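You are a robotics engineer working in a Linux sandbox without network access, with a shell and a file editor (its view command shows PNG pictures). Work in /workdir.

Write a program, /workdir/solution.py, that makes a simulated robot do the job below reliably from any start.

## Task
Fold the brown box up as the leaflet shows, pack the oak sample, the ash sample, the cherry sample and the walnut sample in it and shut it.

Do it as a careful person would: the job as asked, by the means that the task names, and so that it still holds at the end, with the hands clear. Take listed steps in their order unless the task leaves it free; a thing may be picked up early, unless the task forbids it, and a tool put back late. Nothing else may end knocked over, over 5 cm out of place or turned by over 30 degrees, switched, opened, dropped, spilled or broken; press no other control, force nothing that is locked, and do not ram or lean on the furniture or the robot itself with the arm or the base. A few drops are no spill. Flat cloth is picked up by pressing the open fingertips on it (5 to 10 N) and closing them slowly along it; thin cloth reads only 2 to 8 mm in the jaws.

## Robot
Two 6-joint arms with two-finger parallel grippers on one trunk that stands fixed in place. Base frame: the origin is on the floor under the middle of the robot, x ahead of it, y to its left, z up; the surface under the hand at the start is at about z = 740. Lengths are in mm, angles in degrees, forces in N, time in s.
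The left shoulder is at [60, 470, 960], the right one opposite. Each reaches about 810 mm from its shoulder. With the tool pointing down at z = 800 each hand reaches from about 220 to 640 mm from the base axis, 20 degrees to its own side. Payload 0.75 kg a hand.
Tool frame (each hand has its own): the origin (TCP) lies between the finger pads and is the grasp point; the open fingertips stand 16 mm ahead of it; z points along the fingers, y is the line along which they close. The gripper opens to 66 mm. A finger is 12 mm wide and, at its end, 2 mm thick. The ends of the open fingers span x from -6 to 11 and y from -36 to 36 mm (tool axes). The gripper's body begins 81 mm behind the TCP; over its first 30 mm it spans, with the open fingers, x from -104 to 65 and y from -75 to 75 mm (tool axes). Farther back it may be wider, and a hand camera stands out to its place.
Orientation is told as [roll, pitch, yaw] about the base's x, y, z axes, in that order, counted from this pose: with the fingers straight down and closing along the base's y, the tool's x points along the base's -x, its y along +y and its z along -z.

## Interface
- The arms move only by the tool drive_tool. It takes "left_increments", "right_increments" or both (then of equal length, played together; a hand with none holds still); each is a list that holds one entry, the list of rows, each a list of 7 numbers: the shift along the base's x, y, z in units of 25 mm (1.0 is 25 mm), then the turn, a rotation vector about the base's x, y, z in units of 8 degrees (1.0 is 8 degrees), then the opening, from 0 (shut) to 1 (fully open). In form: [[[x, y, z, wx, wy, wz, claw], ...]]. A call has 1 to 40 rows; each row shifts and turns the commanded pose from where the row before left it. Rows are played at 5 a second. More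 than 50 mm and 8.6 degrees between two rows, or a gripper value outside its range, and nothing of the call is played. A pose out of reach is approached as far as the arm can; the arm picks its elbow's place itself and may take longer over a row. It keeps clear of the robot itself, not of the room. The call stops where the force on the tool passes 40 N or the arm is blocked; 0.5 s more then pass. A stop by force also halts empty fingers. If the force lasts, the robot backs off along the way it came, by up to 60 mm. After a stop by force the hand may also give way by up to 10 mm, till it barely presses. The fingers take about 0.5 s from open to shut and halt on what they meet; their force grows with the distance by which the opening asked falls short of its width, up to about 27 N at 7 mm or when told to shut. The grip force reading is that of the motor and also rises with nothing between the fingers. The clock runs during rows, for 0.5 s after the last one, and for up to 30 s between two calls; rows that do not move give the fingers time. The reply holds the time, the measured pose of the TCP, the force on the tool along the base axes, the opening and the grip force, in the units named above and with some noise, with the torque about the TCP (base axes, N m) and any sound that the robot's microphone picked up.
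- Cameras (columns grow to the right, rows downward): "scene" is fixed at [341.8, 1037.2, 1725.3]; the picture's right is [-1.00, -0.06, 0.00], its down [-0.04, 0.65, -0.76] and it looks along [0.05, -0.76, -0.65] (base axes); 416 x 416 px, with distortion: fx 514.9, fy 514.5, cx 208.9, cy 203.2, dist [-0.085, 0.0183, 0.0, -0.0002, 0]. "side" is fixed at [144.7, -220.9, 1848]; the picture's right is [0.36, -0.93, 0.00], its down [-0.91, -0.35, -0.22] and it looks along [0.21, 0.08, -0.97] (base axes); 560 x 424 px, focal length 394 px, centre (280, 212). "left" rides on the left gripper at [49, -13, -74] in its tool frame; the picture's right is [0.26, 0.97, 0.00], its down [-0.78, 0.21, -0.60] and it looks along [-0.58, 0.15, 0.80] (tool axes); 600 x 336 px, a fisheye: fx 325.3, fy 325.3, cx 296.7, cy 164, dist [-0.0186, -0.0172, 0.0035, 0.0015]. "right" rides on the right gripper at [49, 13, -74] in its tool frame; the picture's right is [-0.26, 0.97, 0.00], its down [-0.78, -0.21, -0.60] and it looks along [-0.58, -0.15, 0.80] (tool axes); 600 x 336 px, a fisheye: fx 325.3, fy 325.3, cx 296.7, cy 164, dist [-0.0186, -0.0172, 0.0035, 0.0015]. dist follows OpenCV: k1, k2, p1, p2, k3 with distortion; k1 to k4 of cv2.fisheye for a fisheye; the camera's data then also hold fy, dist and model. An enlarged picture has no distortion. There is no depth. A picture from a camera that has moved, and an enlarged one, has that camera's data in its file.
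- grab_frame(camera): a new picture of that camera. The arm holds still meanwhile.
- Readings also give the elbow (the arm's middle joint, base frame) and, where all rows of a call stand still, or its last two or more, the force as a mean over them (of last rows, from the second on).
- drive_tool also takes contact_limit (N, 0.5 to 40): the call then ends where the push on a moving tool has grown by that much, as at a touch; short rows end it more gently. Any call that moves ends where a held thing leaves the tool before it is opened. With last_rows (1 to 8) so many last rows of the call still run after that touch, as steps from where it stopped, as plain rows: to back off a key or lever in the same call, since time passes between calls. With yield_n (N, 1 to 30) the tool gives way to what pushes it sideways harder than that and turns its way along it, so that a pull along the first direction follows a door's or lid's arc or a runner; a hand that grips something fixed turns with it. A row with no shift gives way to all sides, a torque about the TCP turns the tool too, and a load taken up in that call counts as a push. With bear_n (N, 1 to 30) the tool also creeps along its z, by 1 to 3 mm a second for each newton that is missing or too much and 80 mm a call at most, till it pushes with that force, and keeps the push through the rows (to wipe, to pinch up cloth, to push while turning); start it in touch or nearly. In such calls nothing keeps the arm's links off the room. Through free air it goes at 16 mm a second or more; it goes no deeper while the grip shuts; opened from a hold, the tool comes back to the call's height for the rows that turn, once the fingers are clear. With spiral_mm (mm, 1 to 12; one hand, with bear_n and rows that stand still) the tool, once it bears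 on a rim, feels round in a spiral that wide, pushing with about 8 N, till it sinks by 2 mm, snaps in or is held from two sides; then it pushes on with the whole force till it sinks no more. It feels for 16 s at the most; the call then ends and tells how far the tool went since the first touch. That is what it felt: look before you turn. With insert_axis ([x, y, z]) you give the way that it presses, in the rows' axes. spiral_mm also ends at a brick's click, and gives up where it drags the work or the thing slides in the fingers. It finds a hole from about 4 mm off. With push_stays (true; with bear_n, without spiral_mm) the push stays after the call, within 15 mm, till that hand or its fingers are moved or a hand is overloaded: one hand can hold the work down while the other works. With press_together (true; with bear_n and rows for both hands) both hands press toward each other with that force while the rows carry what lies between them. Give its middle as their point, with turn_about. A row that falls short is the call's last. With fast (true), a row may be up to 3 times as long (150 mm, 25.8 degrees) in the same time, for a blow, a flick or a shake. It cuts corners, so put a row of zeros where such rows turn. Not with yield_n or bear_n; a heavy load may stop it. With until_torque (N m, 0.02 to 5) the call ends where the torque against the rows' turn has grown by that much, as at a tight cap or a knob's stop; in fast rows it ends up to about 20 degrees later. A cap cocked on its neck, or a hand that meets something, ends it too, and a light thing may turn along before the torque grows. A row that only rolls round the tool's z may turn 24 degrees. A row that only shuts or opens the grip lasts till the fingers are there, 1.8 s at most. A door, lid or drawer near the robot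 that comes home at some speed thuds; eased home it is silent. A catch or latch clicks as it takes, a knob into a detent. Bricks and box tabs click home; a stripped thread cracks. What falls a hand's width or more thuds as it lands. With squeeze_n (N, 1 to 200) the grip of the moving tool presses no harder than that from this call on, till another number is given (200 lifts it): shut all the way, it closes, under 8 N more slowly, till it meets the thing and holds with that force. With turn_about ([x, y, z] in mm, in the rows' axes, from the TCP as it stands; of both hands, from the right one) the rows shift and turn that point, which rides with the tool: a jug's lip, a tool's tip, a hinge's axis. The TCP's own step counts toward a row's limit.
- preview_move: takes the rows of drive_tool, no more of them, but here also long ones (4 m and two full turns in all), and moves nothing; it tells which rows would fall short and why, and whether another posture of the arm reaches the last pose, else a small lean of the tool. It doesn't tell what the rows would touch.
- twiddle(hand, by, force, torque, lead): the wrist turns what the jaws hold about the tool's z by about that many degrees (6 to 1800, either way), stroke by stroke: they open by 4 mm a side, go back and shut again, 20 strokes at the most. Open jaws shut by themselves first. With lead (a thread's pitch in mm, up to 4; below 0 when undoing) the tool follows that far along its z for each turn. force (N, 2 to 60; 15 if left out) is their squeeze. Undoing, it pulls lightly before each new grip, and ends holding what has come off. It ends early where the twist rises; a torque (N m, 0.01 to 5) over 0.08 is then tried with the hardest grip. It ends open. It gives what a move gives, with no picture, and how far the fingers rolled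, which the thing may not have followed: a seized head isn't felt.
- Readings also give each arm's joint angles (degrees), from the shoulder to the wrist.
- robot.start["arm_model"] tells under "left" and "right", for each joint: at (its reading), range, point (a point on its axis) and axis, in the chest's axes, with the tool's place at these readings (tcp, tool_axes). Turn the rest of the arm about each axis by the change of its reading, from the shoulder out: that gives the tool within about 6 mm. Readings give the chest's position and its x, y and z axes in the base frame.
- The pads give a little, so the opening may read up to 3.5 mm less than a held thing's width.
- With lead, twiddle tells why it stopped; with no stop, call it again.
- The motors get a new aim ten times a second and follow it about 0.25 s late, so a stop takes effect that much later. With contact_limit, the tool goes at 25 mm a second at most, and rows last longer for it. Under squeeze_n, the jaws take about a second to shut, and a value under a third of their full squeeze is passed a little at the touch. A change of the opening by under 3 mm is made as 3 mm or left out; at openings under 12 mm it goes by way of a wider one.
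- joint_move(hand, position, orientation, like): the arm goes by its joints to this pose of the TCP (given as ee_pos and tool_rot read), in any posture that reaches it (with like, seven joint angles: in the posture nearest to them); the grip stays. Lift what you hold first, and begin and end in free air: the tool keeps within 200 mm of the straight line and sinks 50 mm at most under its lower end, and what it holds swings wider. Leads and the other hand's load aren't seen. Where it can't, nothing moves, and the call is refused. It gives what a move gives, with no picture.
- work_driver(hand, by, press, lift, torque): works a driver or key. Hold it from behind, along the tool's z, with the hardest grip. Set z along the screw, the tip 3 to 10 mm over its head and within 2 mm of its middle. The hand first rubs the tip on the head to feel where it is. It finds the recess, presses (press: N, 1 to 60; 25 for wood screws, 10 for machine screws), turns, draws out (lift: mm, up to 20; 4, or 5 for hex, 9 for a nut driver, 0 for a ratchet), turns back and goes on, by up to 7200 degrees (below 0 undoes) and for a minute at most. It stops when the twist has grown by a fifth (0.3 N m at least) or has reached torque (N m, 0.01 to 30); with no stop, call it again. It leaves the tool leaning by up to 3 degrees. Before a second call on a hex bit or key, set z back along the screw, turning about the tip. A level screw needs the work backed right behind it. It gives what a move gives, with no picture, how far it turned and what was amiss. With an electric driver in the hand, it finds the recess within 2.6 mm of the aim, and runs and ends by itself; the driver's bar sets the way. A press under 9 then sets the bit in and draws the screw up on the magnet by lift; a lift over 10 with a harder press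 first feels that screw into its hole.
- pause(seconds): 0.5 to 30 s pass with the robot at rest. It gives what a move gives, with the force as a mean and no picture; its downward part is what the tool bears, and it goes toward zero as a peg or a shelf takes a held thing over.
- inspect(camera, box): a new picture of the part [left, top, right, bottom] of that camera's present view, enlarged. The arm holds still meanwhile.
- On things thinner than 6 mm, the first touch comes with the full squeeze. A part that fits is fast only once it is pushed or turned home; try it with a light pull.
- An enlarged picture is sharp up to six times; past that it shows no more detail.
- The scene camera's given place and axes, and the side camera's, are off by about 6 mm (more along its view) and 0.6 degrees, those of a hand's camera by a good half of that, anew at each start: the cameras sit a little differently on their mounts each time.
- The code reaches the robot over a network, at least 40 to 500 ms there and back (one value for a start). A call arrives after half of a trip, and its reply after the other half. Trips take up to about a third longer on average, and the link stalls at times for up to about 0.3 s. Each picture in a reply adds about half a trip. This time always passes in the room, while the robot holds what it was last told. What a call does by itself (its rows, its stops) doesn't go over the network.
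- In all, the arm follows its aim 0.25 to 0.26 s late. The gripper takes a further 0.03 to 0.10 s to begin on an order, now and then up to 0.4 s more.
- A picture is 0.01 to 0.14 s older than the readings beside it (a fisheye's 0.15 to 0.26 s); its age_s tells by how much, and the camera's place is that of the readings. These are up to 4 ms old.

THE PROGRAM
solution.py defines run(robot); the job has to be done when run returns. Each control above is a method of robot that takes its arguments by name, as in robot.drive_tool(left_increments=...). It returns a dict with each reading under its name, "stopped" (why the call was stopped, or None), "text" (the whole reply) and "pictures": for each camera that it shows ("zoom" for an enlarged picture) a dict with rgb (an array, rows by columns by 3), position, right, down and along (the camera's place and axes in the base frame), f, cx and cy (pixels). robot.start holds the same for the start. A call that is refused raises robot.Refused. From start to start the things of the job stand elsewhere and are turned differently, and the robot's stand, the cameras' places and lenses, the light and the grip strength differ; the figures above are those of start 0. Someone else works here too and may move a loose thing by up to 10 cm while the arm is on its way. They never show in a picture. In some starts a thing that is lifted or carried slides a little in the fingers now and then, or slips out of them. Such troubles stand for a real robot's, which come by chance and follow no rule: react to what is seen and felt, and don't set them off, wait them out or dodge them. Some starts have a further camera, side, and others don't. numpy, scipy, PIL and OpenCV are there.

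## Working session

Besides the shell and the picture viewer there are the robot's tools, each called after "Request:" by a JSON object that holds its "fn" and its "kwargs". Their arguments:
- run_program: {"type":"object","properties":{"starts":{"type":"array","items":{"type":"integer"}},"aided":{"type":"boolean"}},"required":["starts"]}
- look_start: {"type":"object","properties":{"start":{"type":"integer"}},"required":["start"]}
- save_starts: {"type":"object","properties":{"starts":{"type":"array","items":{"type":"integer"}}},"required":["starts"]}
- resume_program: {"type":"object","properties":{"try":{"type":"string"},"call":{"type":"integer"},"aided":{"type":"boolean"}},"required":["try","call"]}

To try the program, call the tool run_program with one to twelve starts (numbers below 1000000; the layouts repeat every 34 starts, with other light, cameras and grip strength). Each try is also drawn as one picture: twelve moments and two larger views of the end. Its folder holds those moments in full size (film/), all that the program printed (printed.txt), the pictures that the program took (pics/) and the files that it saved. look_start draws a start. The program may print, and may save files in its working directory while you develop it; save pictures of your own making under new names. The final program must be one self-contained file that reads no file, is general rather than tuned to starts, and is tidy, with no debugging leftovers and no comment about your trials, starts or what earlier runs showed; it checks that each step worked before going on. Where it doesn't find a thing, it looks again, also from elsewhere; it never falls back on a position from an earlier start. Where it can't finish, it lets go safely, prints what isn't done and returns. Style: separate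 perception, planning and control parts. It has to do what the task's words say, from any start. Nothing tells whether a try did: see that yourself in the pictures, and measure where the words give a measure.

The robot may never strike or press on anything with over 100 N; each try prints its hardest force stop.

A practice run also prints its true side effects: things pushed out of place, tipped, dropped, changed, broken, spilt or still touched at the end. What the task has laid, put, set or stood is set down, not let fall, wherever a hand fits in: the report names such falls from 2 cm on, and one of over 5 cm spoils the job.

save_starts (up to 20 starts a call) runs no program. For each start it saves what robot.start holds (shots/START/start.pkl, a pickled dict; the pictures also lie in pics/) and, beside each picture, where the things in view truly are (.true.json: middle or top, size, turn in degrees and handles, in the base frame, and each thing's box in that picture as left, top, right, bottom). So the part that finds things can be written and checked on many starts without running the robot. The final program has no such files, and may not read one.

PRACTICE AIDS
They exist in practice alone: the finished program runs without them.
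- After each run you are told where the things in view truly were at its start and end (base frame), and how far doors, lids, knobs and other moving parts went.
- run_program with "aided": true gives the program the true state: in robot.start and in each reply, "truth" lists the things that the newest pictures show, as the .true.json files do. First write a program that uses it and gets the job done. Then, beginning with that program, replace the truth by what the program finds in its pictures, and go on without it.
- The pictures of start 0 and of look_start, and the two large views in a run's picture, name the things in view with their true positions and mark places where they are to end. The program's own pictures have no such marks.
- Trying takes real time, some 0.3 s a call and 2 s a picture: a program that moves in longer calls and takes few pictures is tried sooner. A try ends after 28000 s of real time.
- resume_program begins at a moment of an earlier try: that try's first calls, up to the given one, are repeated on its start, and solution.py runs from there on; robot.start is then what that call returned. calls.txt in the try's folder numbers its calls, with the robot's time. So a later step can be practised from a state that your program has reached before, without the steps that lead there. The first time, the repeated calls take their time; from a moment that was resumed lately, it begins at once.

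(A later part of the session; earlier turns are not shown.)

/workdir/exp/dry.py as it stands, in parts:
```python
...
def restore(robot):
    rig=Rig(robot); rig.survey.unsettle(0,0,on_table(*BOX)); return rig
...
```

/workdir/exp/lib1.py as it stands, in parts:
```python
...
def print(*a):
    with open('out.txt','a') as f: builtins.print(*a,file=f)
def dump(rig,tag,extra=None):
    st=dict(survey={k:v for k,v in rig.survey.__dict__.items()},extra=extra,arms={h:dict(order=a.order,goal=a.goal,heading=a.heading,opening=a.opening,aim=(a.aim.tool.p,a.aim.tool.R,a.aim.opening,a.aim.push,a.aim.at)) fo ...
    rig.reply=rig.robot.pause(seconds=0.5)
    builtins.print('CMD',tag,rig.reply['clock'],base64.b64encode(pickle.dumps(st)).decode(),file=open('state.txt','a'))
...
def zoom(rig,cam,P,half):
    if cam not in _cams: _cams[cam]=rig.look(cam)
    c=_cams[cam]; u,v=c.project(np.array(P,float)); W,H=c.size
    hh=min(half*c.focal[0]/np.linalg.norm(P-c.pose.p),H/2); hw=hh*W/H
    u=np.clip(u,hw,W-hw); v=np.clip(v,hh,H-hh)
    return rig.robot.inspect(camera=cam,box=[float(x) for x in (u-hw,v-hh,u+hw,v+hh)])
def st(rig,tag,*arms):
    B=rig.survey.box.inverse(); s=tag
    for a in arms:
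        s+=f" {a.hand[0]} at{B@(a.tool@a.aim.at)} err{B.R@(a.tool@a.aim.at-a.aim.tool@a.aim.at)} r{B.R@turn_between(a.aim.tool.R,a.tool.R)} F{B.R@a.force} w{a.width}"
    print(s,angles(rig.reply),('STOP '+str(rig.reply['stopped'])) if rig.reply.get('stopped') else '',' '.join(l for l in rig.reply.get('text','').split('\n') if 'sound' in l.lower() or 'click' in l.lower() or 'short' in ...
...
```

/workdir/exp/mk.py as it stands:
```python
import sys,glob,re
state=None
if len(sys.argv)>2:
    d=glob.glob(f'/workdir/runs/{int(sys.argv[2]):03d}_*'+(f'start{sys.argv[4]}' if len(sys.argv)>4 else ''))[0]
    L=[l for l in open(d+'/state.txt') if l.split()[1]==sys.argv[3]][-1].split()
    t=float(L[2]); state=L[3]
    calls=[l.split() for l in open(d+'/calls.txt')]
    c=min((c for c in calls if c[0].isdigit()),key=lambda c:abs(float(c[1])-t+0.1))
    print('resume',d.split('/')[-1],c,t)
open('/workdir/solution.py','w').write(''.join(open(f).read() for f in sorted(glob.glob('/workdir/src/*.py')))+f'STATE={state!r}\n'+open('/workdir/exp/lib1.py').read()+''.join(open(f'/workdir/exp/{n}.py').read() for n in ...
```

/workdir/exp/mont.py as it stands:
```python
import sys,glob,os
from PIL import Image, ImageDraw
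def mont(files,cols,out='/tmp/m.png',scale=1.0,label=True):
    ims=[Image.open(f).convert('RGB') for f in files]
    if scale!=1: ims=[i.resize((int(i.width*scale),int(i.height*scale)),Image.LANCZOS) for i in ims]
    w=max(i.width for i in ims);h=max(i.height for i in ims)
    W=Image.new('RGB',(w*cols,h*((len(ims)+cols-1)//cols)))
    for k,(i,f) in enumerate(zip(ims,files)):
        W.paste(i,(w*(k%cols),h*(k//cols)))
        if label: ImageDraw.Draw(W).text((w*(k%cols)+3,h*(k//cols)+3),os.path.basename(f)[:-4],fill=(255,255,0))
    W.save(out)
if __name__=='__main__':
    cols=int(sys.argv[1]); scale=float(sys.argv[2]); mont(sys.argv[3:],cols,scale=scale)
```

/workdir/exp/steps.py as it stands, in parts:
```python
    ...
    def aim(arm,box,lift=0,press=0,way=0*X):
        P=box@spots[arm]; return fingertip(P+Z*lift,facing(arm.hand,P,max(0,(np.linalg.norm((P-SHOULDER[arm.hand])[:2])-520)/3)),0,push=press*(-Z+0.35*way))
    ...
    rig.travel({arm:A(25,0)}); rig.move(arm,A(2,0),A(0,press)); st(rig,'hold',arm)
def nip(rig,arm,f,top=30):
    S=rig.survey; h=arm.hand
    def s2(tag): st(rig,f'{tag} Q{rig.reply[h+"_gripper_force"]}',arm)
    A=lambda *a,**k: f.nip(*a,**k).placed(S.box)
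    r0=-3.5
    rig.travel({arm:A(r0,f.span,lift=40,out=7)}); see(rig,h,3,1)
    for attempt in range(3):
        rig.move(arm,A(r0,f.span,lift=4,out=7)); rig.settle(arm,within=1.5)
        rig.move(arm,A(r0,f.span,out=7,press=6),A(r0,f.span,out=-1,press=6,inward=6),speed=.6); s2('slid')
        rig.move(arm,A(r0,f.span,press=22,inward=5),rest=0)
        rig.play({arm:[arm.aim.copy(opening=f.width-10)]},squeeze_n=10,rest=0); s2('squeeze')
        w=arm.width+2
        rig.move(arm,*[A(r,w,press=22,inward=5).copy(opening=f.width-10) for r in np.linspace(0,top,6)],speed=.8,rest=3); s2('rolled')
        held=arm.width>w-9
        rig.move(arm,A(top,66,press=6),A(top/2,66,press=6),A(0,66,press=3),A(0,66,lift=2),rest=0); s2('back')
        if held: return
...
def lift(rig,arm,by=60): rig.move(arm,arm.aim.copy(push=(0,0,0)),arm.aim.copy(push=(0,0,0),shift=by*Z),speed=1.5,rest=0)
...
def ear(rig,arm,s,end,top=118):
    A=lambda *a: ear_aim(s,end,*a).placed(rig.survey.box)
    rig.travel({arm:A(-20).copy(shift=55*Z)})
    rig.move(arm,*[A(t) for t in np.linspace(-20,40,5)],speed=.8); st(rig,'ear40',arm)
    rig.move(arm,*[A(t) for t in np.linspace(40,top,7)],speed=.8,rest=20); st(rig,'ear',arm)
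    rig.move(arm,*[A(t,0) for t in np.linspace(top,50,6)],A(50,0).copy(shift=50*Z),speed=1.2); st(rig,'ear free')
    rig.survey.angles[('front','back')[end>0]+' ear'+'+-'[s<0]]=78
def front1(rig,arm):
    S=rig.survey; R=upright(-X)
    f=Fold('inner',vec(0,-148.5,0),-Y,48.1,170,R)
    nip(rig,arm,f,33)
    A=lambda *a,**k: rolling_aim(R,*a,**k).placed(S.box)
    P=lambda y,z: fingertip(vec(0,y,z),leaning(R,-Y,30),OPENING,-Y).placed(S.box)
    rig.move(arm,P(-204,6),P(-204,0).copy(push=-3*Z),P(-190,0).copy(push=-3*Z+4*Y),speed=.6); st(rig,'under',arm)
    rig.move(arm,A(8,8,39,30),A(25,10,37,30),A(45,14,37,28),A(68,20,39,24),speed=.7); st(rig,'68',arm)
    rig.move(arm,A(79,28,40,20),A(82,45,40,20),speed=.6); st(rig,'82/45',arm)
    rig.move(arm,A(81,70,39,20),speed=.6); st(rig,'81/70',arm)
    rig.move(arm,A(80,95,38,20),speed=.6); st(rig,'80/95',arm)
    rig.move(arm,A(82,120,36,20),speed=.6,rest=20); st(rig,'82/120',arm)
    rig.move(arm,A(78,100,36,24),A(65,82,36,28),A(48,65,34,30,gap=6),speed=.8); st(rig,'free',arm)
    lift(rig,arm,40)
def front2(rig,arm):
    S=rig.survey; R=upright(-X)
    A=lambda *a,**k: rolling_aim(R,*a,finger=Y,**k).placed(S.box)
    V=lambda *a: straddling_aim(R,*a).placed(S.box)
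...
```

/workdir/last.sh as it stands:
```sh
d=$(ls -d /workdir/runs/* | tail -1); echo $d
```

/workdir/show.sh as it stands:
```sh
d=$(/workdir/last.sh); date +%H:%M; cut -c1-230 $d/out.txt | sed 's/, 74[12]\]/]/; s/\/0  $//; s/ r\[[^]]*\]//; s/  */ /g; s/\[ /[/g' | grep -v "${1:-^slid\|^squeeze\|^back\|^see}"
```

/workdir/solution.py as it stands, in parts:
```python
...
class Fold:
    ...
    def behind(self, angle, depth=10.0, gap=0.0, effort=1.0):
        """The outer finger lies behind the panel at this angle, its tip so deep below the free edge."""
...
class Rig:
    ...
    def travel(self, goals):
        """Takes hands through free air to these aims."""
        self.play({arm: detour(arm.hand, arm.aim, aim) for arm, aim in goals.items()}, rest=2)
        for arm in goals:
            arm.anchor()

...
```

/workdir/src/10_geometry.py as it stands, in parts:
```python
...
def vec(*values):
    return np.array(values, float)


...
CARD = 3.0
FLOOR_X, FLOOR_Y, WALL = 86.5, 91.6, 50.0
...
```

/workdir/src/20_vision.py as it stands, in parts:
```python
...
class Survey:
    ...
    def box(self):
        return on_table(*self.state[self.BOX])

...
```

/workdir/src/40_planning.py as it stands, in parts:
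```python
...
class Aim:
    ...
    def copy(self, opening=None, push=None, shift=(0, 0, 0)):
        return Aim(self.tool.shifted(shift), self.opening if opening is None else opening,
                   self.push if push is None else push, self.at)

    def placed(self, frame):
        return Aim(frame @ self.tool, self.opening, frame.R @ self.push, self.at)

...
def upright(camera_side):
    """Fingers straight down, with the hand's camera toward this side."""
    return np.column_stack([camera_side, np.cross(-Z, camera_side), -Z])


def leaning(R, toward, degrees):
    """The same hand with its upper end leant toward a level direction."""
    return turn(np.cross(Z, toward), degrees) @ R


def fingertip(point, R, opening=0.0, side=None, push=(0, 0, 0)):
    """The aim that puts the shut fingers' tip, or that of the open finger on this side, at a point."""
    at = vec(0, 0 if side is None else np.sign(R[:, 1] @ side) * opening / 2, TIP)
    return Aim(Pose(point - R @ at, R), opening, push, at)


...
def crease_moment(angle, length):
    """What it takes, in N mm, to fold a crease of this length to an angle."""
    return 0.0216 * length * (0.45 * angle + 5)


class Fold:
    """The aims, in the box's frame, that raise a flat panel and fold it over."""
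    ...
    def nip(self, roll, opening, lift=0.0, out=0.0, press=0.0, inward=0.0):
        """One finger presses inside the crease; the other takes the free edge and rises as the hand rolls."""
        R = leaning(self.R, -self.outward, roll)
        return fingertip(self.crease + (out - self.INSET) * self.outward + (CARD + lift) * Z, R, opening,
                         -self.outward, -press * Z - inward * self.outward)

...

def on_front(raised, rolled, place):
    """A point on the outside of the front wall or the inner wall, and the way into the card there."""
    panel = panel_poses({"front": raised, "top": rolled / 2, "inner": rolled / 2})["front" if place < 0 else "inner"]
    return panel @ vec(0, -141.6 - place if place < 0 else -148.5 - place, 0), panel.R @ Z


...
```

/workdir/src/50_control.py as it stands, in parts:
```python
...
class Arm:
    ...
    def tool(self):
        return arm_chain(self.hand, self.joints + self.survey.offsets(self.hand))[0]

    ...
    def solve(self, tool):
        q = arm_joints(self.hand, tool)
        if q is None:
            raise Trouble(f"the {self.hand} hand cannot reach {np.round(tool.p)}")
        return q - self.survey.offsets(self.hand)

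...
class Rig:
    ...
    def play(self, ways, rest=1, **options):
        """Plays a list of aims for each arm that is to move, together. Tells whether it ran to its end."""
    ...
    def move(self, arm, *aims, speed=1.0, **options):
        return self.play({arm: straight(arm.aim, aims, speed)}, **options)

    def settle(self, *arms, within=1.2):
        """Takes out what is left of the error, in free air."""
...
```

View /tmp/m.png

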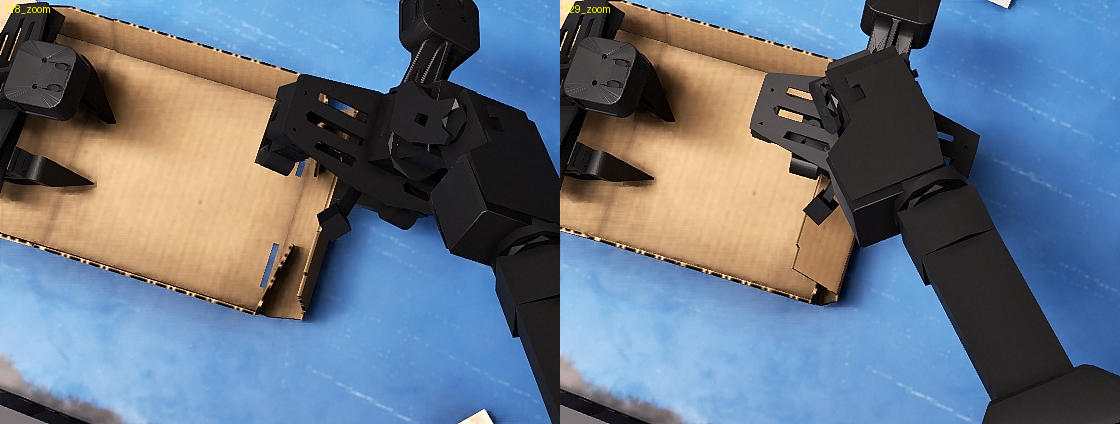

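```bash
cd /workdir; python3 - <<'E'
s=open('src/40_planning.py').read()
i=s.index('def on_front(')
s=s[:i]+'''def rising(angle):
    """The direction of a panel in front of the box that has been raised to this angle."""
    return vec(0, -math.cos(math.radians(angle)), math.sin(math.radians(angle)))


def rolling_aim(R, raised, rolled, opening=None, gap=0.0, depth=12.0):
    """The finger on the box's side leads the inner wall's edge: first with its back, then with its tip.

    With no opening given, the other finger lies against the front wall.
    """
    base = vec(0, -FLOOR_Y, CARD / 2)
    top = base + WALL * rising(raised)
    normal = rising(raised + rolled + 90)
    edge = top + 6.9 * rising(raised + rolled / 2) + (48.1 + gap) * rising(raised + rolled) - CARD / 2 * normal
    tip = edge - depth * rising(max(raised + rolled, 116)) - Y * np.interp(raised + rolled, (170, 190), (2, 0))
    touch = edge if raised + rolled < 116 else tip
    levers = [((touch - hinge)[2], -(touch - hinge)[1]) for hinge in (base, top)]
    moments = crease_moment(raised, 176), crease_moment(rolled / 2, 330)
    if opening is None:
        opening, push = tip[1] - top[1], -Z * moments[1] / 40 * abs(normal[2])
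    else:
        push = np.r_[0, np.linalg.solve(levers, moments)] * (gap == 0)
    return fingertip(tip, R, opening, Y, push * min(1.0, 8 / max(np.linalg.norm(push), 1e-9)))
'''
open('src/40_planning.py','w').write(s)
s=open('exp/steps.py').read()
s=s[:s.index('def front1(')]
s=s.replace("def nip(rig,arm,f,top=30):","def nip(rig,arm,f,top=30,dwell=0):").replace("speed=.8,rest=3); s2('rolled')","speed=.8,rest=3+5*dwell); s2('rolled')")
s+='''def front1(rig,arm):
    S=rig.survey; R=upright(-X)
    f=Fold('inner',vec(0,-148.5,0),-Y,48.1,170,R)
    nip(rig,arm,f,33,5); lift(rig,arm,40); st(rig,'set')
def front2(rig,arm):
    S=rig.survey; R=upright(-X)
    A=lambda *a,**k: rolling_aim(R,*a,**k).placed(S.box)
    a=A(0,24,15,12)
    rig.move(arm,a.copy(shift=40*Z),a,squeeze_n=200); st(rig,'behind',arm)
    for way in (((1,26,15),(3,38,15),(6,52,20)),((10,70,32),(14,88,45)),((19,102,58),(28,107,58)),((42,106,58),(55,105,58)),((68,108,58),(76,120,58)),((80,135,58),)):
        rig.move(arm,*[A(*w) for w in way],speed=.5); st(rig,str(way[-1]),arm)
    for way in (((80,135),),((85,150),(88,165)),((90,178),)):
        rig.move(arm,*[A(*w) for w in way],speed=.4); st(rig,str(way[-1]),arm)
    rig.play({arm:[arm.aim.copy(opening=0)]},rest=3); st(rig,'pinch',arm)
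    rig.play({arm:[arm.aim.copy(opening=35)]},rest=2); st(rig,'open',arm)
    lift(rig,arm,60)
'''
open('exp/steps.py','w').write(s)
E
cat > exp/e17.py <<'E'
def run(robot):
    rig=restore(robot); S=rig.survey; L,R=rig.arms['left'],rig.arms['right']
    front1(rig,R); dump(rig,'front1')
    front2(rig,R); zoom(rig,'side',S.box@vec(0,-80,0),170); dump(rig,'front2')
E
python3 exp/mk.py steps+e17 28 ears; python3 - <<'E'
import glob
exec(''.join(open(f).read() for f in sorted(glob.glob('/workdir/src/*.py'))))
np.set_printoptions(precision=1,suppress=True)
for w in ((1,26,15),(3,38,15),(6,52,20),(10,70,32),(14,88,45),(19,102,58),(28,107,58),(42,106,58),(55,105,58),(68,108,58),(76,120,58),(80,135,58),(80,135),(85,150),(88,165),(90,178)):
    a=rolling_aim(upright(-X),*w); print(w,a.tool@a.at,a.push,round(a.opening))
E
```

```text
resume 028_start0 ['67', '170.3', 's', 'pause'] 170.3
(1, 26, 15) [   0.  -199.1   13.8] [ 0.   6.3 -1.2] 15
(3, 38, 15) [   0.  -192.5   26.3] [ 0.   5.2 -1.7] 15
(6, 52, 20) [   0.  -181.2   39.6] [ 0.   4.4 -2.3] 20
(10, 70, 32) [   0.  -162.8   51.4] [ 0.   3.7 -2.9] 32
(14, 88, 45) [   0.  -142.5   56. ] [ 0.   3.  -3.5] 45
(19, 102, 58) [   0.  -125.9   56. ] [ 0.   3.7 -4.4] 58
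(28, 107, 58) [   0.  -114.3   58.4] [ 0.   3.1 -4.8] 58
(42, 106, 58) [   0.  -100.3   62.2] [ 0.   2.2 -5.1] 58
(55, 105, 58) [  0.  -86.8  62.8] [ 0.   1.4 -5.2] 58
(68, 108, 58) [  0.  -72.2  57.7] [ 0.   0.6 -5.3] 58
(76, 120, 58) [  0.  -63.6  46.3] [ 0.  -0.2 -5.7] 58
(80, 135, 58) [  0. -64.  35.] [ 0.  -0.8 -6.6] 58
(80, 135) [  0. -64.  35.] [-0.  -0.  -5.2] 36
(85, 150) [  0.  -67.5  25. ] [-0. -0. -4.] 28
(88, 165) [  0.  -74.6  18.5] [-0.  -0.  -2.2] 19
(90, 178) [  0.  -81.9  15.6] [-0.  -0.  -0.3] 10
```

Request:
{"fn": "resume_program", "kwargs": {"try": "028_start0", "call": 67, "aided": true}}

```text
start 0: the program ran to its end; ended at 230 s after 28 calls; force stops 0; side effects: sample box is still touched; picture: runs/030_start0/film.png
truly, at the start (base frame, mm): brown box middle [342.0, -49.0, 741.0], turned 9.0 degrees; oak sample middle [439.0, 334.0, 750.0], turned 92.0 degrees; brown box inside top [342.0, -47.0, 743.0], turned 9.0 degrees; ash sample middle [270.0, -350.0, 750.0], turned 50.0 degrees; cherry sample middle [660.0, 392.0, 750.0], turned 11.0 degrees; walnut sample middle [548.0, -415.0, 750.0], turned -151.0 degrees; brown box right lid wing middle [407.0, 195.0, 741.0], turned to 0.0 degrees (shut 90.0, open 0.0); brown box right back ear middle [435.0, 83.0, 741.0], turned to 0.0 degrees (shut 90.0, open 0.0); brown box lid middle [308.0, 177.0, 741.0], turned to 0.0 degrees (shut 90.0, open 0.0); brown box back wall middle [325.0, 66.0, 741.0], turned to -0.0 degrees (shut 90.0, open 0.0); brown box inner wall middle [369.0, -220.0, 741.0], turned to 0.0 degrees (shut 90.0, open 0.0); brown box wall top middle [365.0, -192.0, 741.0], turned to -0.0 degrees (shut 90.0, open 0.0); brown box front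 wall middle [360.0, -164.0, 741.0], turned to -0.0 degrees (shut 90.0, open 0.0); brown box right front ear middle [471.0, -148.0, 741.0], turned to -0.0 degrees (shut 90.0, open 0.0); brown box lid flap middle [291.0, 282.0, 741.0], turned to 0.0 degrees (shut 90.0, open 0.0); brown box right side middle [453.0, -32.0, 741.0], turned to 0.0 degrees (shut 90.0, open 0.0)
truly, at the end (base frame, mm): brown box middle [399.0, -57.0, 741.0], turned 4.0 degrees; oak sample middle [455.0, 339.0, 750.0], turned 114.0 degrees; brown box inside top [399.0, -55.0, 743.0], turned 4.0 degrees; ash sample middle [270.0, -350.0, 750.0], turned 50.0 degrees; cherry sample middle [660.0, 392.0, 750.0], turned 11.0 degrees; walnut sample middle [548.0, -415.0, 750.0], turned -151.0 degrees; brown box back wall middle [392.0, 59.0, 742.0], turned to 0.3 degrees (shut 90.0, open 0.0); brown box right front ear middle [471.0, -151.0, 772.0], turned to 70.7 degrees (shut 90.0, open 0.0); brown box left front ear middle [339.0, -160.0, 773.0], turned to 68.7 degrees (shut 90.0, open 0.0); brown box front wall middle [407.0, -174.0, 742.0], turned to -0.0 degrees (shut 90.0, open 0.0); brown box right back ear middle [485.0, 65.0, 766.0], turned to -0.9 degrees (shut 90.0, open 0.0); brown box left back ear middle [298.0, 53.0, 765.0], turned to -0.8 degrees (shut 90.0, open 0.0); brown box wall top middle [409.0, -202.0, 742.0], turned to 4.2 degrees (shut 90.0, open 0.0); brown box inner wall middle [410.0, -229.0, 748.0], turned to 8.8 degrees (shut 90.0, open 0.0); brown box right side middle [492.0, -51.0, 766.0], turned to 76.3 degrees (shut 90.0, open 0.0); brown box left side middle [306.0, -63.0, 766.0], turned to 73.8 degrees (shut 90.0, open 0.0)
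truly, parts that move: brown box right lid wing turns from 90 (shut) to 0 (open) degrees: 0 at the start, 0 to 0 on the way, 0 at the end; brown box right back ear turns from 90 (shut) to 0 (open) degrees: 0 at the start, -0.9 to 0 on the way, -0.9 at the end; brown box lid turns from 90 (shut) to 0 (open) degrees: 0 at the start, 0 to 0 on the way, 0 at the end; brown box back wall turns from 90 (shut) to 0 (open) degrees: -0 at the start, -0 to 0.3 on the way, 0.3 at the end; brown box inner wall turns from 90 (shut) to 0 (open) degrees: 0 at the start, 0 to 24.3 on the way, 8.8 at the end; brown box wall top turns from 90 (shut) to 0 (open) degrees: -0 at the start, -0 to 17.1 on the way, 4.2 at the end; brown box front wall turns from 90 (shut) to 0 (open) degrees: -0 at the start, -0.3 to -0 on the way, -0 at the end; brown box right front ear turns from 90 (shut) to 0 (open) degrees: -0 at the start, -0 to 70.8 on the way, 70.7 at the end
```

```bash
cd /workdir; ./show.sh; python3 exp/mont.py 2 1.0 $(./last.sh)/pics/*zoom.png
```

```text
12:15
rolled Q8.6 r at[-2.2 -137.9 0.4] err[-2.2 0.6 -2.6] F[-4.1 -9.5 26.5] w53.9 iw=24 wt=17 lfe=69 rfe=71 rs=76 ls=74 box[399, -57] 4
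set iw=9 wt=4 rfe=71 lfe=69 rs=76 ls=74 box[399, -57] 4
behind r at[2.1 -210.9 14.8] err[2.1 0.3 -0.5] F[1.1 0.8 1.3] w14.8 iw=9 wt=4 rs=76 ls=74 rfe=71 lfe=69 box[399, -57] 4
(6, 52, 20) r at[-5.2 -165.3 39.8] err[-5.2 15.9 0.2] F[1.7 0.9 -2.3] w20.8 iw=9 wt=4 lfe=69 rfe=71 rs=76 ls=74 box[399, -57] 4
(14, 88, 45) r at[-7.3 -132.2 52.3] err[-7.3 10.3 -3.7] F[-3.9 -1.6 0.5] w45.9 iw=9 wt=4 lfe=69 rfe=71 rs=76 ls=74 box[399, -57] 4
(28, 107, 58) r at[-8.5 -105.7 53.2] err[-8.5 8.6 -5.2] F[-3.7 -3.3 0.6] w58.2 wt=4 iw=9 lfe=69 rfe=71 rs=76 ls=74 box[399, -57] 4
(55, 105, 58) r at[-6.5 -84. 56. ] err[-6.5 2.8 -6.8] F[-4.2 -3.4 1.5] w58.2 lfe=69 wt=4 rfe=71 iw=9 rs=76 ls=74 box[399, -57] 4
(76, 120, 58) r at[-2.8 -66.8 38.1] err[-2.8 -3.1 -8.2] F[-4.2 -3.5 1.6] w58.2 lfe=69 rfe=71 wt=4 iw=9 rs=76 ls=74 box[399, -57] 4
(80, 135, 58) r at[-4.5 -68.1 24.2] err[-4.5 -4. -10.8] F[-0.2 0.2 1.9] w58.2 wt=4 lfe=69 rfe=71 iw=9 rs=76 ls=74 box[399, -57] 4
(80, 135) r at[-3. -66.2 28. ] err[-3. -2.1 -7. ] F[-4.4 -3.3 1.1] w36.1 lfe=69 rfe=71 wt=4 iw=9 rs=76 ls=74 box[399, -57] 4
(88, 165) r at[-1.1 -73.3 15.9] err[-1.1 1.2 -2.6] F[0.2 1.6 2.2] w19.1 rfe=71 lfe=69 wt=4 iw=9 rs=76 ls=74 box[399, -57] 4
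(90, 178) r at[1.1 -81. 15.6] err[1.1 0.9 -0. ] F[0.8 0.6 1.1] w10.0 rfe=71 wt=4 lfe=69 iw=9 rs=76 ls=74 box[399, -57] 4
pinch r at[0.4 -81.4 15. ] err[0.4 0.5 -0.6] F[0.6 1.8 1.9] w0.0 rfe=71 wt=4 lfe=69 iw=9 rs=76 ls=74 box[399, -57] 4
open r at[0.5 -81. 14.7] err[0.5 0.9 -0.9] F[0.8 0.7 0.8] w34.9 rfe=71 wt=4 lfe=69 iw=9 rs=76 ls=74 box[399, -57] 4
```

```bash
cd /workdir; python3 - <<'E'
s=open('exp/steps.py').read()
s=s.replace("nip(rig,arm,f,33,5)","nip(rig,arm,f,33)")
s=s.replace("""    a=A(0,24,15,12)
    rig.move(arm,a.copy(shift=40*Z),a,squeeze_n=200); st(rig,'behind',arm)
    for way in (((1,26,15),(3,38,15),(6,52,20)),""","""    F=lambda y,z,*push: fingertip(vec(0,y,z),leaning(R,-Y,8),15,Y,push).placed(S.box)
    rig.move(arm,F(-213,40,0,0,0),F(-213,6,0,0,0),squeeze_n=200); rig.settle(arm,within=1.5)
    rig.move(arm,F(-213,2,0,0,-3),F(-203,2,0,4,-3),speed=.6); st(rig,'behind',arm)
    for way in (((0,17,15),(1,26,15)),((3,38,15),(6,52,20)),""")
open('exp/steps.py','w').write(s)
E
cat > exp/e17.py <<'E'
def run(robot):
    rig=restore(robot); S=rig.survey; L,R=rig.arms['left'],rig.arms['right']
    front2(rig,R); zoom(rig,'side',S.box@vec(0,-80,0),170); dump(rig,'front2')
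E
python3 exp/mk.py steps+e17 30 front1
```

```text
resume 030_start0 ['79', '202.9', 's', 'pause'] 202.9
```

Request:
{"fn": "resume_program", "kwargs": {"try": "030_start0", "call": 79, "aided": true}}

```text
start 0: the program ran to its end; ended at 237 s after 22 calls; force stops 0; side effects: sample box is still touched; picture: runs/031_start0/film.png
truly, at the start (base frame, mm): brown box middle [342.0, -49.0, 741.0], turned 9.0 degrees; oak sample middle [439.0, 334.0, 750.0], turned 92.0 degrees; brown box inside top [342.0, -47.0, 743.0], turned 9.0 degrees; ash sample middle [270.0, -350.0, 750.0], turned 50.0 degrees; cherry sample middle [660.0, 392.0, 750.0], turned 11.0 degrees; walnut sample middle [548.0, -415.0, 750.0], turned -151.0 degrees; brown box right lid wing middle [407.0, 195.0, 741.0], turned to 0.0 degrees (shut 90.0, open 0.0); brown box right back ear middle [435.0, 83.0, 741.0], turned to 0.0 degrees (shut 90.0, open 0.0); brown box lid middle [308.0, 177.0, 741.0], turned to 0.0 degrees (shut 90.0, open 0.0); brown box back wall middle [325.0, 66.0, 741.0], turned to -0.0 degrees (shut 90.0, open 0.0); brown box inner wall middle [369.0, -220.0, 741.0], turned to 0.0 degrees (shut 90.0, open 0.0); brown box wall top middle [365.0, -192.0, 741.0], turned to -0.0 degrees (shut 90.0, open 0.0); brown box front wall middle [360.0, -164.0, 741.0], turned to -0.0 degrees (shut 90.0, open 0.0); brown box right front ear middle [471.0, -148.0, 741.0], turned to -0.0 degrees (shut 90.0, open 0.0); brown box lid flap middle [291.0, 282.0, 741.0], turned to 0.0 degrees (shut 90.0, open 0.0); brown box right side middle [453.0, -32.0, 741.0], turned to 0.0 degrees (shut 90.0, open 0.0)
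truly, at the end (base frame, mm): brown box middle [400.0, -57.0, 741.0], turned 4.0 degrees; oak sample middle [455.0, 339.0, 750.0], turned 114.0 degrees; brown box inside top [400.0, -55.0, 743.0], turned 4.0 degrees; ash sample middle [270.0, -350.0, 750.0], turned 50.0 degrees; cherry sample middle [660.0, 392.0, 750.0], turned 11.0 degrees; walnut sample middle [548.0, -415.0, 750.0], turned -151.0 degrees; brown box back wall middle [392.0, 60.0, 742.0], turned to 0.3 degrees (shut 90.0, open 0.0); brown box right front ear middle [471.0, -150.0, 772.0], turned to 70.7 degrees (shut 90.0, open 0.0); brown box left front ear middle [339.0, -160.0, 773.0], turned to 68.7 degrees (shut 90.0, open 0.0); brown box front wall middle [407.0, -173.0, 742.0], turned to -0.0 degrees (shut 90.0, open 0.0); brown box right back ear middle [485.0, 65.0, 766.0], turned to -0.9 degrees (shut 90.0, open 0.0); brown box left back ear middle [299.0, 53.0, 765.0], turned to -0.8 degrees (shut 90.0, open 0.0); brown box inner wall middle [410.0, -221.0, 761.0], turned to 42.1 degrees (shut 90.0, open 0.0); brown box wall top middle [409.0, -202.0, 742.0], turned to 8.2 degrees (shut 90.0, open 0.0); brown box right side middle [492.0, -51.0, 766.0], turned to 76.3 degrees (shut 90.0, open 0.0); brown box left side middle [306.0, -63.0, 766.0], turned to 73.8 degrees (shut 90.0, open 0.0)
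truly, parts that move: brown box right lid wing turns from 90 (shut) to 0 (open) degrees: 0 at the start, 0 to 0 on the way, 0 at the end; brown box right back ear turns from 90 (shut) to 0 (open) degrees: 0 at the start, -0.9 to 0 on the way, -0.9 at the end; brown box lid turns from 90 (shut) to 0 (open) degrees: 0 at the start, 0 to 0 on the way, 0 at the end; brown box back wall turns from 90 (shut) to 0 (open) degrees: -0 at the start, -0 to 0.3 on the way, 0.3 at the end; brown box inner wall turns from 90 (shut) to 0 (open) degrees: 0 at the start, 0 to 66.9 on the way, 42.1 at the end; brown box wall top turns from 90 (shut) to 0 (open) degrees: -0 at the start, -0 to 26 on the way, 8.2 at the end; brown box front wall turns from 90 (shut) to 0 (open) degrees: -0 at the start, -0.3 to 12 on the way, -0 at the end; brown box right front ear turns from 90 (shut) to 0 (open) degrees: -0 at the start, -0 to 70.8 on the way, 70.7 at the end
```

```bash
cd /workdir; ./show.sh; python3 exp/mont.py 2 1.0 $(./last.sh)/pics/*zoom.png
```

```text
12:17
behind r at[-3.5 -199. 1. ] err[-3.5 4. -1. ] F[-4.6 -7.5 3.2] w13.8 iw=9 wt=4 rs=76 ls=74 lfe=69 rfe=71 box[399, -57] 4
(1, 26, 15) r at[-3.3 -196. 13.5] err[-3.3 3.1 -0.3] F[-2. -9.3 -1. ] w13.2 iw=17 wt=10 rs=76 ls=74 lfe=69 rfe=71 box[400, -57] 4
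(6, 52, 20) r at[-3. -178. 39.9] err[-3. 3.2 0.3] F[-1.5 -5.6 -0.1] w18.8 iw=32 wt=21 fw=5 lfe=69 rfe=71 rs=76 ls=74 box[400, -57] 4
(14, 88, 45) r at[-3.3 -139.6 53.5] err[-3.3 2.9 -2.5] F[-2.1 -5. 1.4] w44.5 iw=67 wt=26 fw=12 lfe=69 rfe=71 rs=76 ls=74 box[400, -57] 4
(28, 107, 58) r at[-9.5 -104.1 54.3] err[-9.5 10.2 -4.1] F[-4.5 -3. 1.9] w57.6 iw=42 wt=8 lfe=69 rfe=71 rs=76 ls=74 box[400, -57] 4
(55, 105, 58) r at[-6. -83.6 57.5] err[-6. 3.2 -5.3] F[-4.2 -4.4 0.9] w57.6 iw=42 lfe=69 wt=8 rfe=71 rs=76 ls=74 box[400, -57] 4
(76, 120, 58) r at[-3.9 -67.7 39.1] err[-3.9 -4.1 -7.2] F[-3.9 -3.5 1.3] w57.6 lfe=69 rfe=71 wt=8 iw=42 rs=76 ls=74 box[400, -57] 4
(80, 135, 58) r at[-3.1 -68.7 26.5] err[-3.1 -4.6 -8.5] F[0.2 -0. 1.7] w57.6 wt=8 lfe=69 rfe=71 iw=42 rs=76 ls=74 box[400, -57] 4
(80, 135) r at[-3.4 -66. 28.7] err[-3.4 -2. -6.3] F[-3.7 -3.9 1.9] w36.4 lfe=69 rfe=71 wt=8 iw=42 rs=76 ls=74 box[400, -57] 4
(88, 165) r at[-1.2 -73.7 17.9] err[-1.2 0.9 -0.6] F[0. 0.3 2.3] w18.3 rfe=71 lfe=69 wt=8 iw=42 rs=76 ls=74 box[400, -57] 4
(90, 178) r at[0. -82.1 15.3] err[0. -0.1 -0.3] F[-0.9 0.2 2. ] w10.3 rfe=71 wt=8 lfe=69 iw=42 rs=76 ls=74 box[400, -57] 4
pinch r at[-1. -83.1 15. ] err[-1. -1.1 -0.6] F[-2. -2. 1.5] w0.0 wt=8 rfe=71 lfe=69 iw=42 rs=76 ls=74 box[400, -57] 4
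open r at[0.2 -82. 15.1] err[0.2 -0. -0.5] F[1.9 2.3 0.3] w34.9 rfe=71 wt=8 lfe=69 iw=42 rs=76 ls=74 box[400, -57] 4
```

```bash
cd /workdir; python3 - <<'E'
s=open('src/40_planning.py').read()
s=s.replace("rising(raised + rolled / 2) + (48.1","rising(raised + np.interp(rolled, (0, 90, 180), (0, 30, 90))) + (48.1")
s=s.replace("moments = crease_moment(raised, 176), crease_moment(rolled / 2, 330)","moments = min(140, 40 + 6 * raised), min(125, 50 + 2 * rolled)")
open('src/40_planning.py','w').write(s)
s=open('exp/steps.py').read()
s=s.replace("((10,70,32),(14,88,45)),((19,102,58),(28,107,58)),((42,106,58),(55,105,58)),((68,108,58),(76,120,58)),((80,135,58),)","((9,68,30),(14,80,40)),((24,83,50),(34,85,58)),((46,87,58),(58,90,58)),((66,96,58),(71,106,58)),((75,120,58),),((79,135,58),)")
s=s.replace("rig.move(arm,*[A(*w) for w in way],speed=.5)","rig.move(arm,*[A(*w,depth=np.interp(w[0]+w[1],(60,120),(11,15))) for w in way],speed=.5)")
open('exp/steps.py','w').write(s)
E
python3 exp/mk.py steps+e17 30 front1
```

```text
resume 030_start0 ['79', '202.9', 's', 'pause'] 202.9
```

Request:
{"fn": "resume_program", "kwargs": {"try": "030_start0", "call": 79, "aided": true}}

```text
start 0: the program ran to its end; ended at 244 s after 22 calls; force stops 1, the hardest at 45 N; side effects: sample box is still touched; sample box inner is still touched; picture: runs/032_start0/film.png
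truly, at the start (base frame, mm): brown box middle [342.0, -49.0, 741.0], turned 9.0 degrees; oak sample middle [439.0, 334.0, 750.0], turned 92.0 degrees; brown box inside top [342.0, -47.0, 743.0], turned 9.0 degrees; ash sample middle [270.0, -350.0, 750.0], turned 50.0 degrees; cherry sample middle [660.0, 392.0, 750.0], turned 11.0 degrees; walnut sample middle [548.0, -415.0, 750.0], turned -151.0 degrees; brown box right lid wing middle [407.0, 195.0, 741.0], turned to 0.0 degrees (shut 90.0, open 0.0); brown box right back ear middle [435.0, 83.0, 741.0], turned to 0.0 degrees (shut 90.0, open 0.0); brown box lid middle [308.0, 177.0, 741.0], turned to 0.0 degrees (shut 90.0, open 0.0); brown box back wall middle [325.0, 66.0, 741.0], turned to -0.0 degrees (shut 90.0, open 0.0); brown box inner wall middle [369.0, -220.0, 741.0], turned to 0.0 degrees (shut 90.0, open 0.0); brown box wall top middle [365.0, -192.0, 741.0], turned to -0.0 degrees (shut 90.0, open 0.0); brown box front wall middle [360.0, -164.0, 741.0], turned to -0.0 degrees (shut 90.0, open 0.0); brown box right front ear middle [471.0, -148.0, 741.0], turned to -0.0 degrees (shut 90.0, open 0.0); brown box lid flap middle [291.0, 282.0, 741.0], turned to 0.0 degrees (shut 90.0, open 0.0); brown box right side middle [453.0, -32.0, 741.0], turned to 0.0 degrees (shut 90.0, open 0.0)
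truly, at the end (base frame, mm): brown box middle [404.0, -46.0, 741.0], turned 6.0 degrees; oak sample middle [455.0, 339.0, 750.0], turned 114.0 degrees; brown box inside top [404.0, -45.0, 743.0], turned 6.0 degrees; ash sample middle [270.0, -350.0, 750.0], turned 50.0 degrees; cherry sample middle [660.0, 392.0, 750.0], turned 11.0 degrees; walnut sample middle [548.0, -415.0, 750.0], turned -151.0 degrees; brown box inner wall middle [413.0, -135.0, 813.0], turned to 48.8 degrees (shut 90.0, open 0.0); brown box back wall middle [393.0, 70.0, 741.0], turned to 0.0 degrees (shut 90.0, open 0.0); brown box wall top middle [415.0, -153.0, 793.0], turned to 14.7 degrees (shut 90.0, open 0.0); brown box front wall middle [414.0, -145.0, 765.0], turned to 72.3 degrees (shut 90.0, open 0.0); brown box left front ear middle [352.0, -142.0, 771.0], turned to 85.5 degrees (shut 90.0, open 0.0); brown box right front ear middle [475.0, -130.0, 771.0], turned to 85.5 degrees (shut 90.0, open 0.0); brown box left back ear middle [302.0, 61.0, 766.0], turned to -0.7 degrees (shut 90.0, open 0.0); brown box right back ear middle [484.0, 78.0, 766.0], turned to -0.9 degrees (shut 90.0, open 0.0); brown box left side middle [314.0, -55.0, 766.0], turned to 80.3 degrees (shut 90.0, open 0.0); brown box right side middle [495.0, -37.0, 766.0], turned to 80.0 degrees (shut 90.0, open 0.0)
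truly, parts that move: brown box right lid wing turns from 90 (shut) to 0 (open) degrees: 0 at the start, 0 to 0 on the way, 0 at the end; brown box right back ear turns from 90 (shut) to 0 (open) degrees: 0 at the start, -0.9 to 0 on the way, -0.9 at the end; brown box lid turns from 90 (shut) to 0 (open) degrees: 0 at the start, 0 to 0 on the way, 0 at the end; brown box back wall turns from 90 (shut) to 0 (open) degrees: -0 at the start, -0 to 0.4 on the way, 0 at the end; brown box inner wall turns from 90 (shut) to 0 (open) degrees: 0 at the start, 0 to 77.8 on the way, 48.8 at the end; brown box wall top turns from 90 (shut) to 0 (open) degrees: -0 at the start, -0 to 28 on the way, 14.7 at the end; brown box front wall turns from 90 (shut) to 0 (open) degrees: -0 at the start, -0.1 to 93.6 on the way, 72.3 at the end; brown box right front ear turns from 90 (shut) to 0 (open) degrees: -0 at the start, -0 to 131.9 on the way, 85.5 at the end
```

```bash
cd /workdir; ./show.sh; python3 exp/mont.py 2 1.0 $(./last.sh)/pics/*zoom.png
```

```text
12:19
behind r at[-3.2 -198.9 1.1] err[-3.2 4.1 -0.9] F[-3.6 -7.1 2.8] w13.9 iw=9 wt=4 rs=76 ls=74 lfe=69 rfe=71 box[399, -57] 4
(1, 26, 15) r at[-2.8 -195.2 14.4] err[-2.8 3.5 0.3] F[-3.7 -11.4 -0.9] w12.9 iw=17 wt=10 rs=76 ls=74 lfe=69 rfe=71 box[399, -57] 4
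(6, 52, 20) r at[-2.5 -176. 41.7] err[-2.5 5.3 2.2] F[0.4 -3.7 0.4] w18.1 iw=34 wt=22 fw=6 lfe=69 rfe=71 rs=76 ls=74 box[400, -57] 4
(14, 80, 40) r at[-2.3 -148. 55.5] err[-2.3 3.3 1.3] F[-2.8 -3.1 -0.8] w39.8 iw=56 wt=26 fw=13 lfe=69 rfe=71 rs=76 ls=74 box[400, -57] 4
(34, 85, 58) r at[-2.5 -120.5 65.2] err[-2.5 3. -0.1] F[-4.5 -7.1 2.2] w58.0 iw=64 wt=28 fw=30 lfe=69 rfe=71 rs=76 ls=74 box[400, -57] 4
(58, 90, 58) r at[-2.4 -91.5 68.4] err[-2.4 1.6 -1.2] F[-4. -6.7 3.2] w58.3 iw=68 wt=28 fw=53 lfe=74 rfe=75 ls=72 rs=73 box[400, -57] 4
(71, 106, 58) r at[-2.6 -67.4 63.3] err[-2.6 6.3 4.8] F[-3.3 -3.5 8.3] w58.6 iw=69 wt=26 fw=74 lfe=104 rfe=102 ls=72 rs=73 box[400, -57] 4
(75, 120, 58) r at[-2.7 -55. 56.6] err[-2.7 13.3 8.2] F[-2.8 0.6 10.1] w59.1 wt=25 iw=69 fw=87 lfe=123 rfe=120 ls=77 rs=78 box[400, -57] 4
(79, 135, 58) r at[-2.7 -48.7 51.7] err[-2.7 18.9 13.8] F[-2.9 0.9 16.1] w59.4 wt=25 iw=69 fw=94 lfe=135 rfe=132 ls=83 rs=83 box[400, -57] 4
(80, 135) r at[-2.6 -50.7 51. ] err[-2.6 13.8 15.3] F[-7. -3.5 19.2] w40.2 iw=71 wt=24 fw=93 lfe=135 rfe=132 ls=84 rs=84 box[400, -57] 4
STOPPED stopped in row 6 (right hand): the force on the tool passed its limit at 45 N (the readings are from after the stop); the commanded pose is now the measured one []
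(88, 165) r at[-1.1 -69.2 51.6] err[0. 0. 0.] F[-0.3 -1.7 1.5] w40.8 iw=72 wt=24 fw=92 lfe=114 rfe=110 ls=83 rs=83 box[400, -57] 4/0 STOP stopped in row 6 (right hand): the force on the tool passed its limit at
(90, 178) r at[7. -68.3 53.8] err[7. 13.7 38.1] F[-8.1 -4. 34.8] w15.4 wt=25 iw=75 fw=92 rfe=105 lfe=104 ls=83 rs=83 box[404, -49] 5
pinch r at[7.4 -68.9 53.9] err[7.4 13. 38.2] F[-9.6 -8. 34. ] w13.7 wt=25 iw=78 fw=92 rfe=104 lfe=104 ls=84 rs=84 box[404, -48] 5
STOPPED None ["right hand out of reach, approached as far as the arm can: row 1 (row 1: the arm can't take that pose from this posture; short by 0.0 mm and 3.0 degrees)"]
open r at[10.5 -76.5 59.6] err[0. 0. 0.] F[-1. -1.6 1.4] w34.6 wt=22 iw=61 fw=91 rfe=93 lfe=93 ls=81 rs=81 box[404, -46] 6/0 right hand out of reach, approached as far as the arm can: row 1 (row 1: the arm ca
```

```bash
cd /workdir; cat exp/e16.py
python3 - <<'E'
s=open('exp/steps.py').read()
s=s.replace("((24,83,50),(34,85,58)),((46,87,58),(58,90,58)),((66,96,58),(71,106,58)),((75,120,58),),((79,135,58),)","((26,80,50),(38,80,58)),((52,80,58),(66,80,58)),((76,82,58),(83,86,58)),((85,98,58),),((85,112,58),),((85,126,58),),((85,140,58),)")
s=s.replace("(((80,135),),((85,150),(88,165))","(((85,140),),((87,152),(88,165))")
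s+='''def right(rig,arm,s,y=-20):
    f=Fold('side',vec(s*86.5,y,0),s*X,50.5,176,upright(Y))
    A=lambda *a,**k: f.behind(*a,**k).placed(rig.survey.box)
    rig.travel({arm:A(62,effort=0).copy(shift=30*Z)})
    rig.move(arm,A(62,effort=0),A(80,effort=0),A(92,effort=.5),speed=.7,rest=3); st(rig,'righted',arm)
    rig.move(arm,A(70,effort=0),A(70,effort=0).copy(shift=35*Z)); st(rig,'left')
'''
open('exp/steps.py','w').write(s)
E
cat > exp/e16.py <<'E'
def run(robot):
    rig=restore(robot); S=rig.survey; L,R=rig.arms['left'],rig.arms['right']
    ear(rig,R,1,-1,140); ear(rig,R,-1,-1,140)
    right(rig,R,-1); right(rig,R,1); dump(rig,'ears')
    front1(rig,R); dump(rig,'front1')
    front2(rig,R); zoom(rig,'side',S.box@vec(0,-80,0),170); dump(rig,'front2')
E
grep -n "def run" -A12 runs/028_start0/solution.py 2>/dev/null | tail -14; ls runs/028_start0; python3 exp/mk.py steps+e16 27 sides
```

```text
def run(robot):
    rig=restore(robot); S=rig.survey; L,R=rig.arms['left'],rig.arms['right']
    hold(rig,L,vec(0,72,0),Y,42)
    side(rig,R,1); side(rig,R,-1); dump(rig,'sides')
    ear(rig,R,1,-1); ear(rig,R,-1,-1); dump(rig,"ears")
    front1(rig,R); zoom(rig,'side',S.box@vec(0,-80,0),170); dump(rig,'front1')
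    front2(rig,R); zoom(rig,'side',S.box@vec(0,-80,0),170); dump(rig,'front2')
856:def run(robot):
857-    rig=restore(robot); S=rig.survey; L,R=rig.arms['left'],rig.arms['right']
858-    see(rig,'right',3,1)
859-    ear(rig,R,1,-1); ear(rig,R,-1,-1); dump(rig,"ears")
860-    front1(rig,R); zoom(rig,'side',S.box@vec(0,-80,0),170); dump(rig,'front1')
861-    front2(rig,R); zoom(rig,'side',S.box@vec(0,-80,0),170); dump(rig,'front2')
calls.txt
film
film.png
log.pkl
out.txt
pics
printed.txt
solution.py
state.txt
resume 027_start0 ['56', '128.2', 's', 'pause'] 128.2
```

Request:
{"fn": "resume_program", "kwargs": {"try": "027_start0", "call": 56, "aided": true}}

```text
start 0: the program ran to its end; ended at 254 s after 49 calls; force stops 0; side effects: sample box is still touched; picture: runs/033_start0/film.png
truly, at the start (base frame, mm): brown box middle [342.0, -49.0, 741.0], turned 9.0 degrees; oak sample middle [439.0, 334.0, 750.0], turned 92.0 degrees; brown box inside top [342.0, -47.0, 743.0], turned 9.0 degrees; ash sample middle [270.0, -350.0, 750.0], turned 50.0 degrees; cherry sample middle [660.0, 392.0, 750.0], turned 11.0 degrees; walnut sample middle [548.0, -415.0, 750.0], turned -151.0 degrees; brown box right lid wing middle [407.0, 195.0, 741.0], turned to 0.0 degrees (shut 90.0, open 0.0); brown box right back ear middle [435.0, 83.0, 741.0], turned to 0.0 degrees (shut 90.0, open 0.0); brown box lid middle [308.0, 177.0, 741.0], turned to 0.0 degrees (shut 90.0, open 0.0); brown box back wall middle [325.0, 66.0, 741.0], turned to -0.0 degrees (shut 90.0, open 0.0); brown box inner wall middle [369.0, -220.0, 741.0], turned to 0.0 degrees (shut 90.0, open 0.0); brown box wall top middle [365.0, -192.0, 741.0], turned to -0.0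 degrees (shut 90.0, open 0.0); brown box front wall middle [360.0, -164.0, 741.0], turned to -0.0 degrees (shut 90.0, open 0.0); brown box right front ear middle [471.0, -148.0, 741.0], turned to -0.0 degrees (shut 90.0, open 0.0); brown box lid flap middle [291.0, 282.0, 741.0], turned to 0.0 degrees (shut 90.0, open 0.0); brown box right side middle [453.0, -32.0, 741.0], turned to 0.0 degrees (shut 90.0, open 0.0)
truly, at the end (base frame, mm): brown box middle [398.0, -57.0, 741.0], turned 3.0 degrees; oak sample middle [455.0, 339.0, 750.0], turned 114.0 degrees; brown box inside top [398.0, -56.0, 743.0], turned 3.0 degrees; ash sample middle [270.0, -350.0, 750.0], turned 50.0 degrees; cherry sample middle [660.0, 392.0, 750.0], turned 11.0 degrees; walnut sample middle [548.0, -415.0, 750.0], turned -151.0 degrees; brown box back wall middle [391.0, 59.0, 742.0], turned to 0.3 degrees (shut 90.0, open 0.0); brown box right front ear middle [466.0, -147.0, 771.0], turned to 80.2 degrees (shut 90.0, open 0.0); brown box left front ear middle [341.0, -150.0, 771.0], turned to 87.8 degrees (shut 90.0, open 0.0); brown box front wall middle [405.0, -174.0, 746.0], turned to 10.4 degrees (shut 90.0, open 0.0); brown box inner wall middle [407.0, -217.0, 775.0], turned to 9.3 degrees (shut 90.0, open 0.0); brown box left back ear middle [300.0, 54.0, 766.0], turned to -0.7 degrees (shut 90.0, open 0.0); brown box right back ear middle [483.0, 64.0, 766.0], turned to -0.9 degrees (shut 90.0, open 0.0); brown box wall top middle [406.0, -200.0, 753.0], turned to 34.4 degrees (shut 90.0, open 0.0); brown box left side middle [307.0, -62.0, 766.0], turned to 80.0 degrees (shut 90.0, open 0.0); brown box right side middle [489.0, -52.0, 766.0], turned to 79.6 degrees (shut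 90.0, open 0.0)
truly, parts that move: brown box right lid wing turns from 90 (shut) to 0 (open) degrees: 0 at the start, 0 to 0 on the way, 0 at the end; brown box right back ear turns from 90 (shut) to 0 (open) degrees: 0 at the start, -1 to 0 on the way, -0.9 at the end; brown box lid turns from 90 (shut) to 0 (open) degrees: 0 at the start, -0.4 to 0 on the way, -0.4 at the end; brown box back wall turns from 90 (shut) to 0 (open) degrees: -0 at the start, -0 to 0.4 on the way, 0.3 at the end; brown box inner wall turns from 90 (shut) to 0 (open) degrees: 0 at the start, 0 to 27.1 on the way, 9.3 at the end; brown box wall top turns from 90 (shut) to 0 (open) degrees: -0 at the start, -0 to 68.2 on the way, 34.4 at the end; brown box front wall turns from 90 (shut) to 0 (open) degrees: -0 at the start, -0.2 to 27.3 on the way, 10.4 at the end; brown box right front ear turns from 90 (shut) to 0 (open) degrees: -0 at the start, -1 to 140.4 on the way, 80.2 at the end
```

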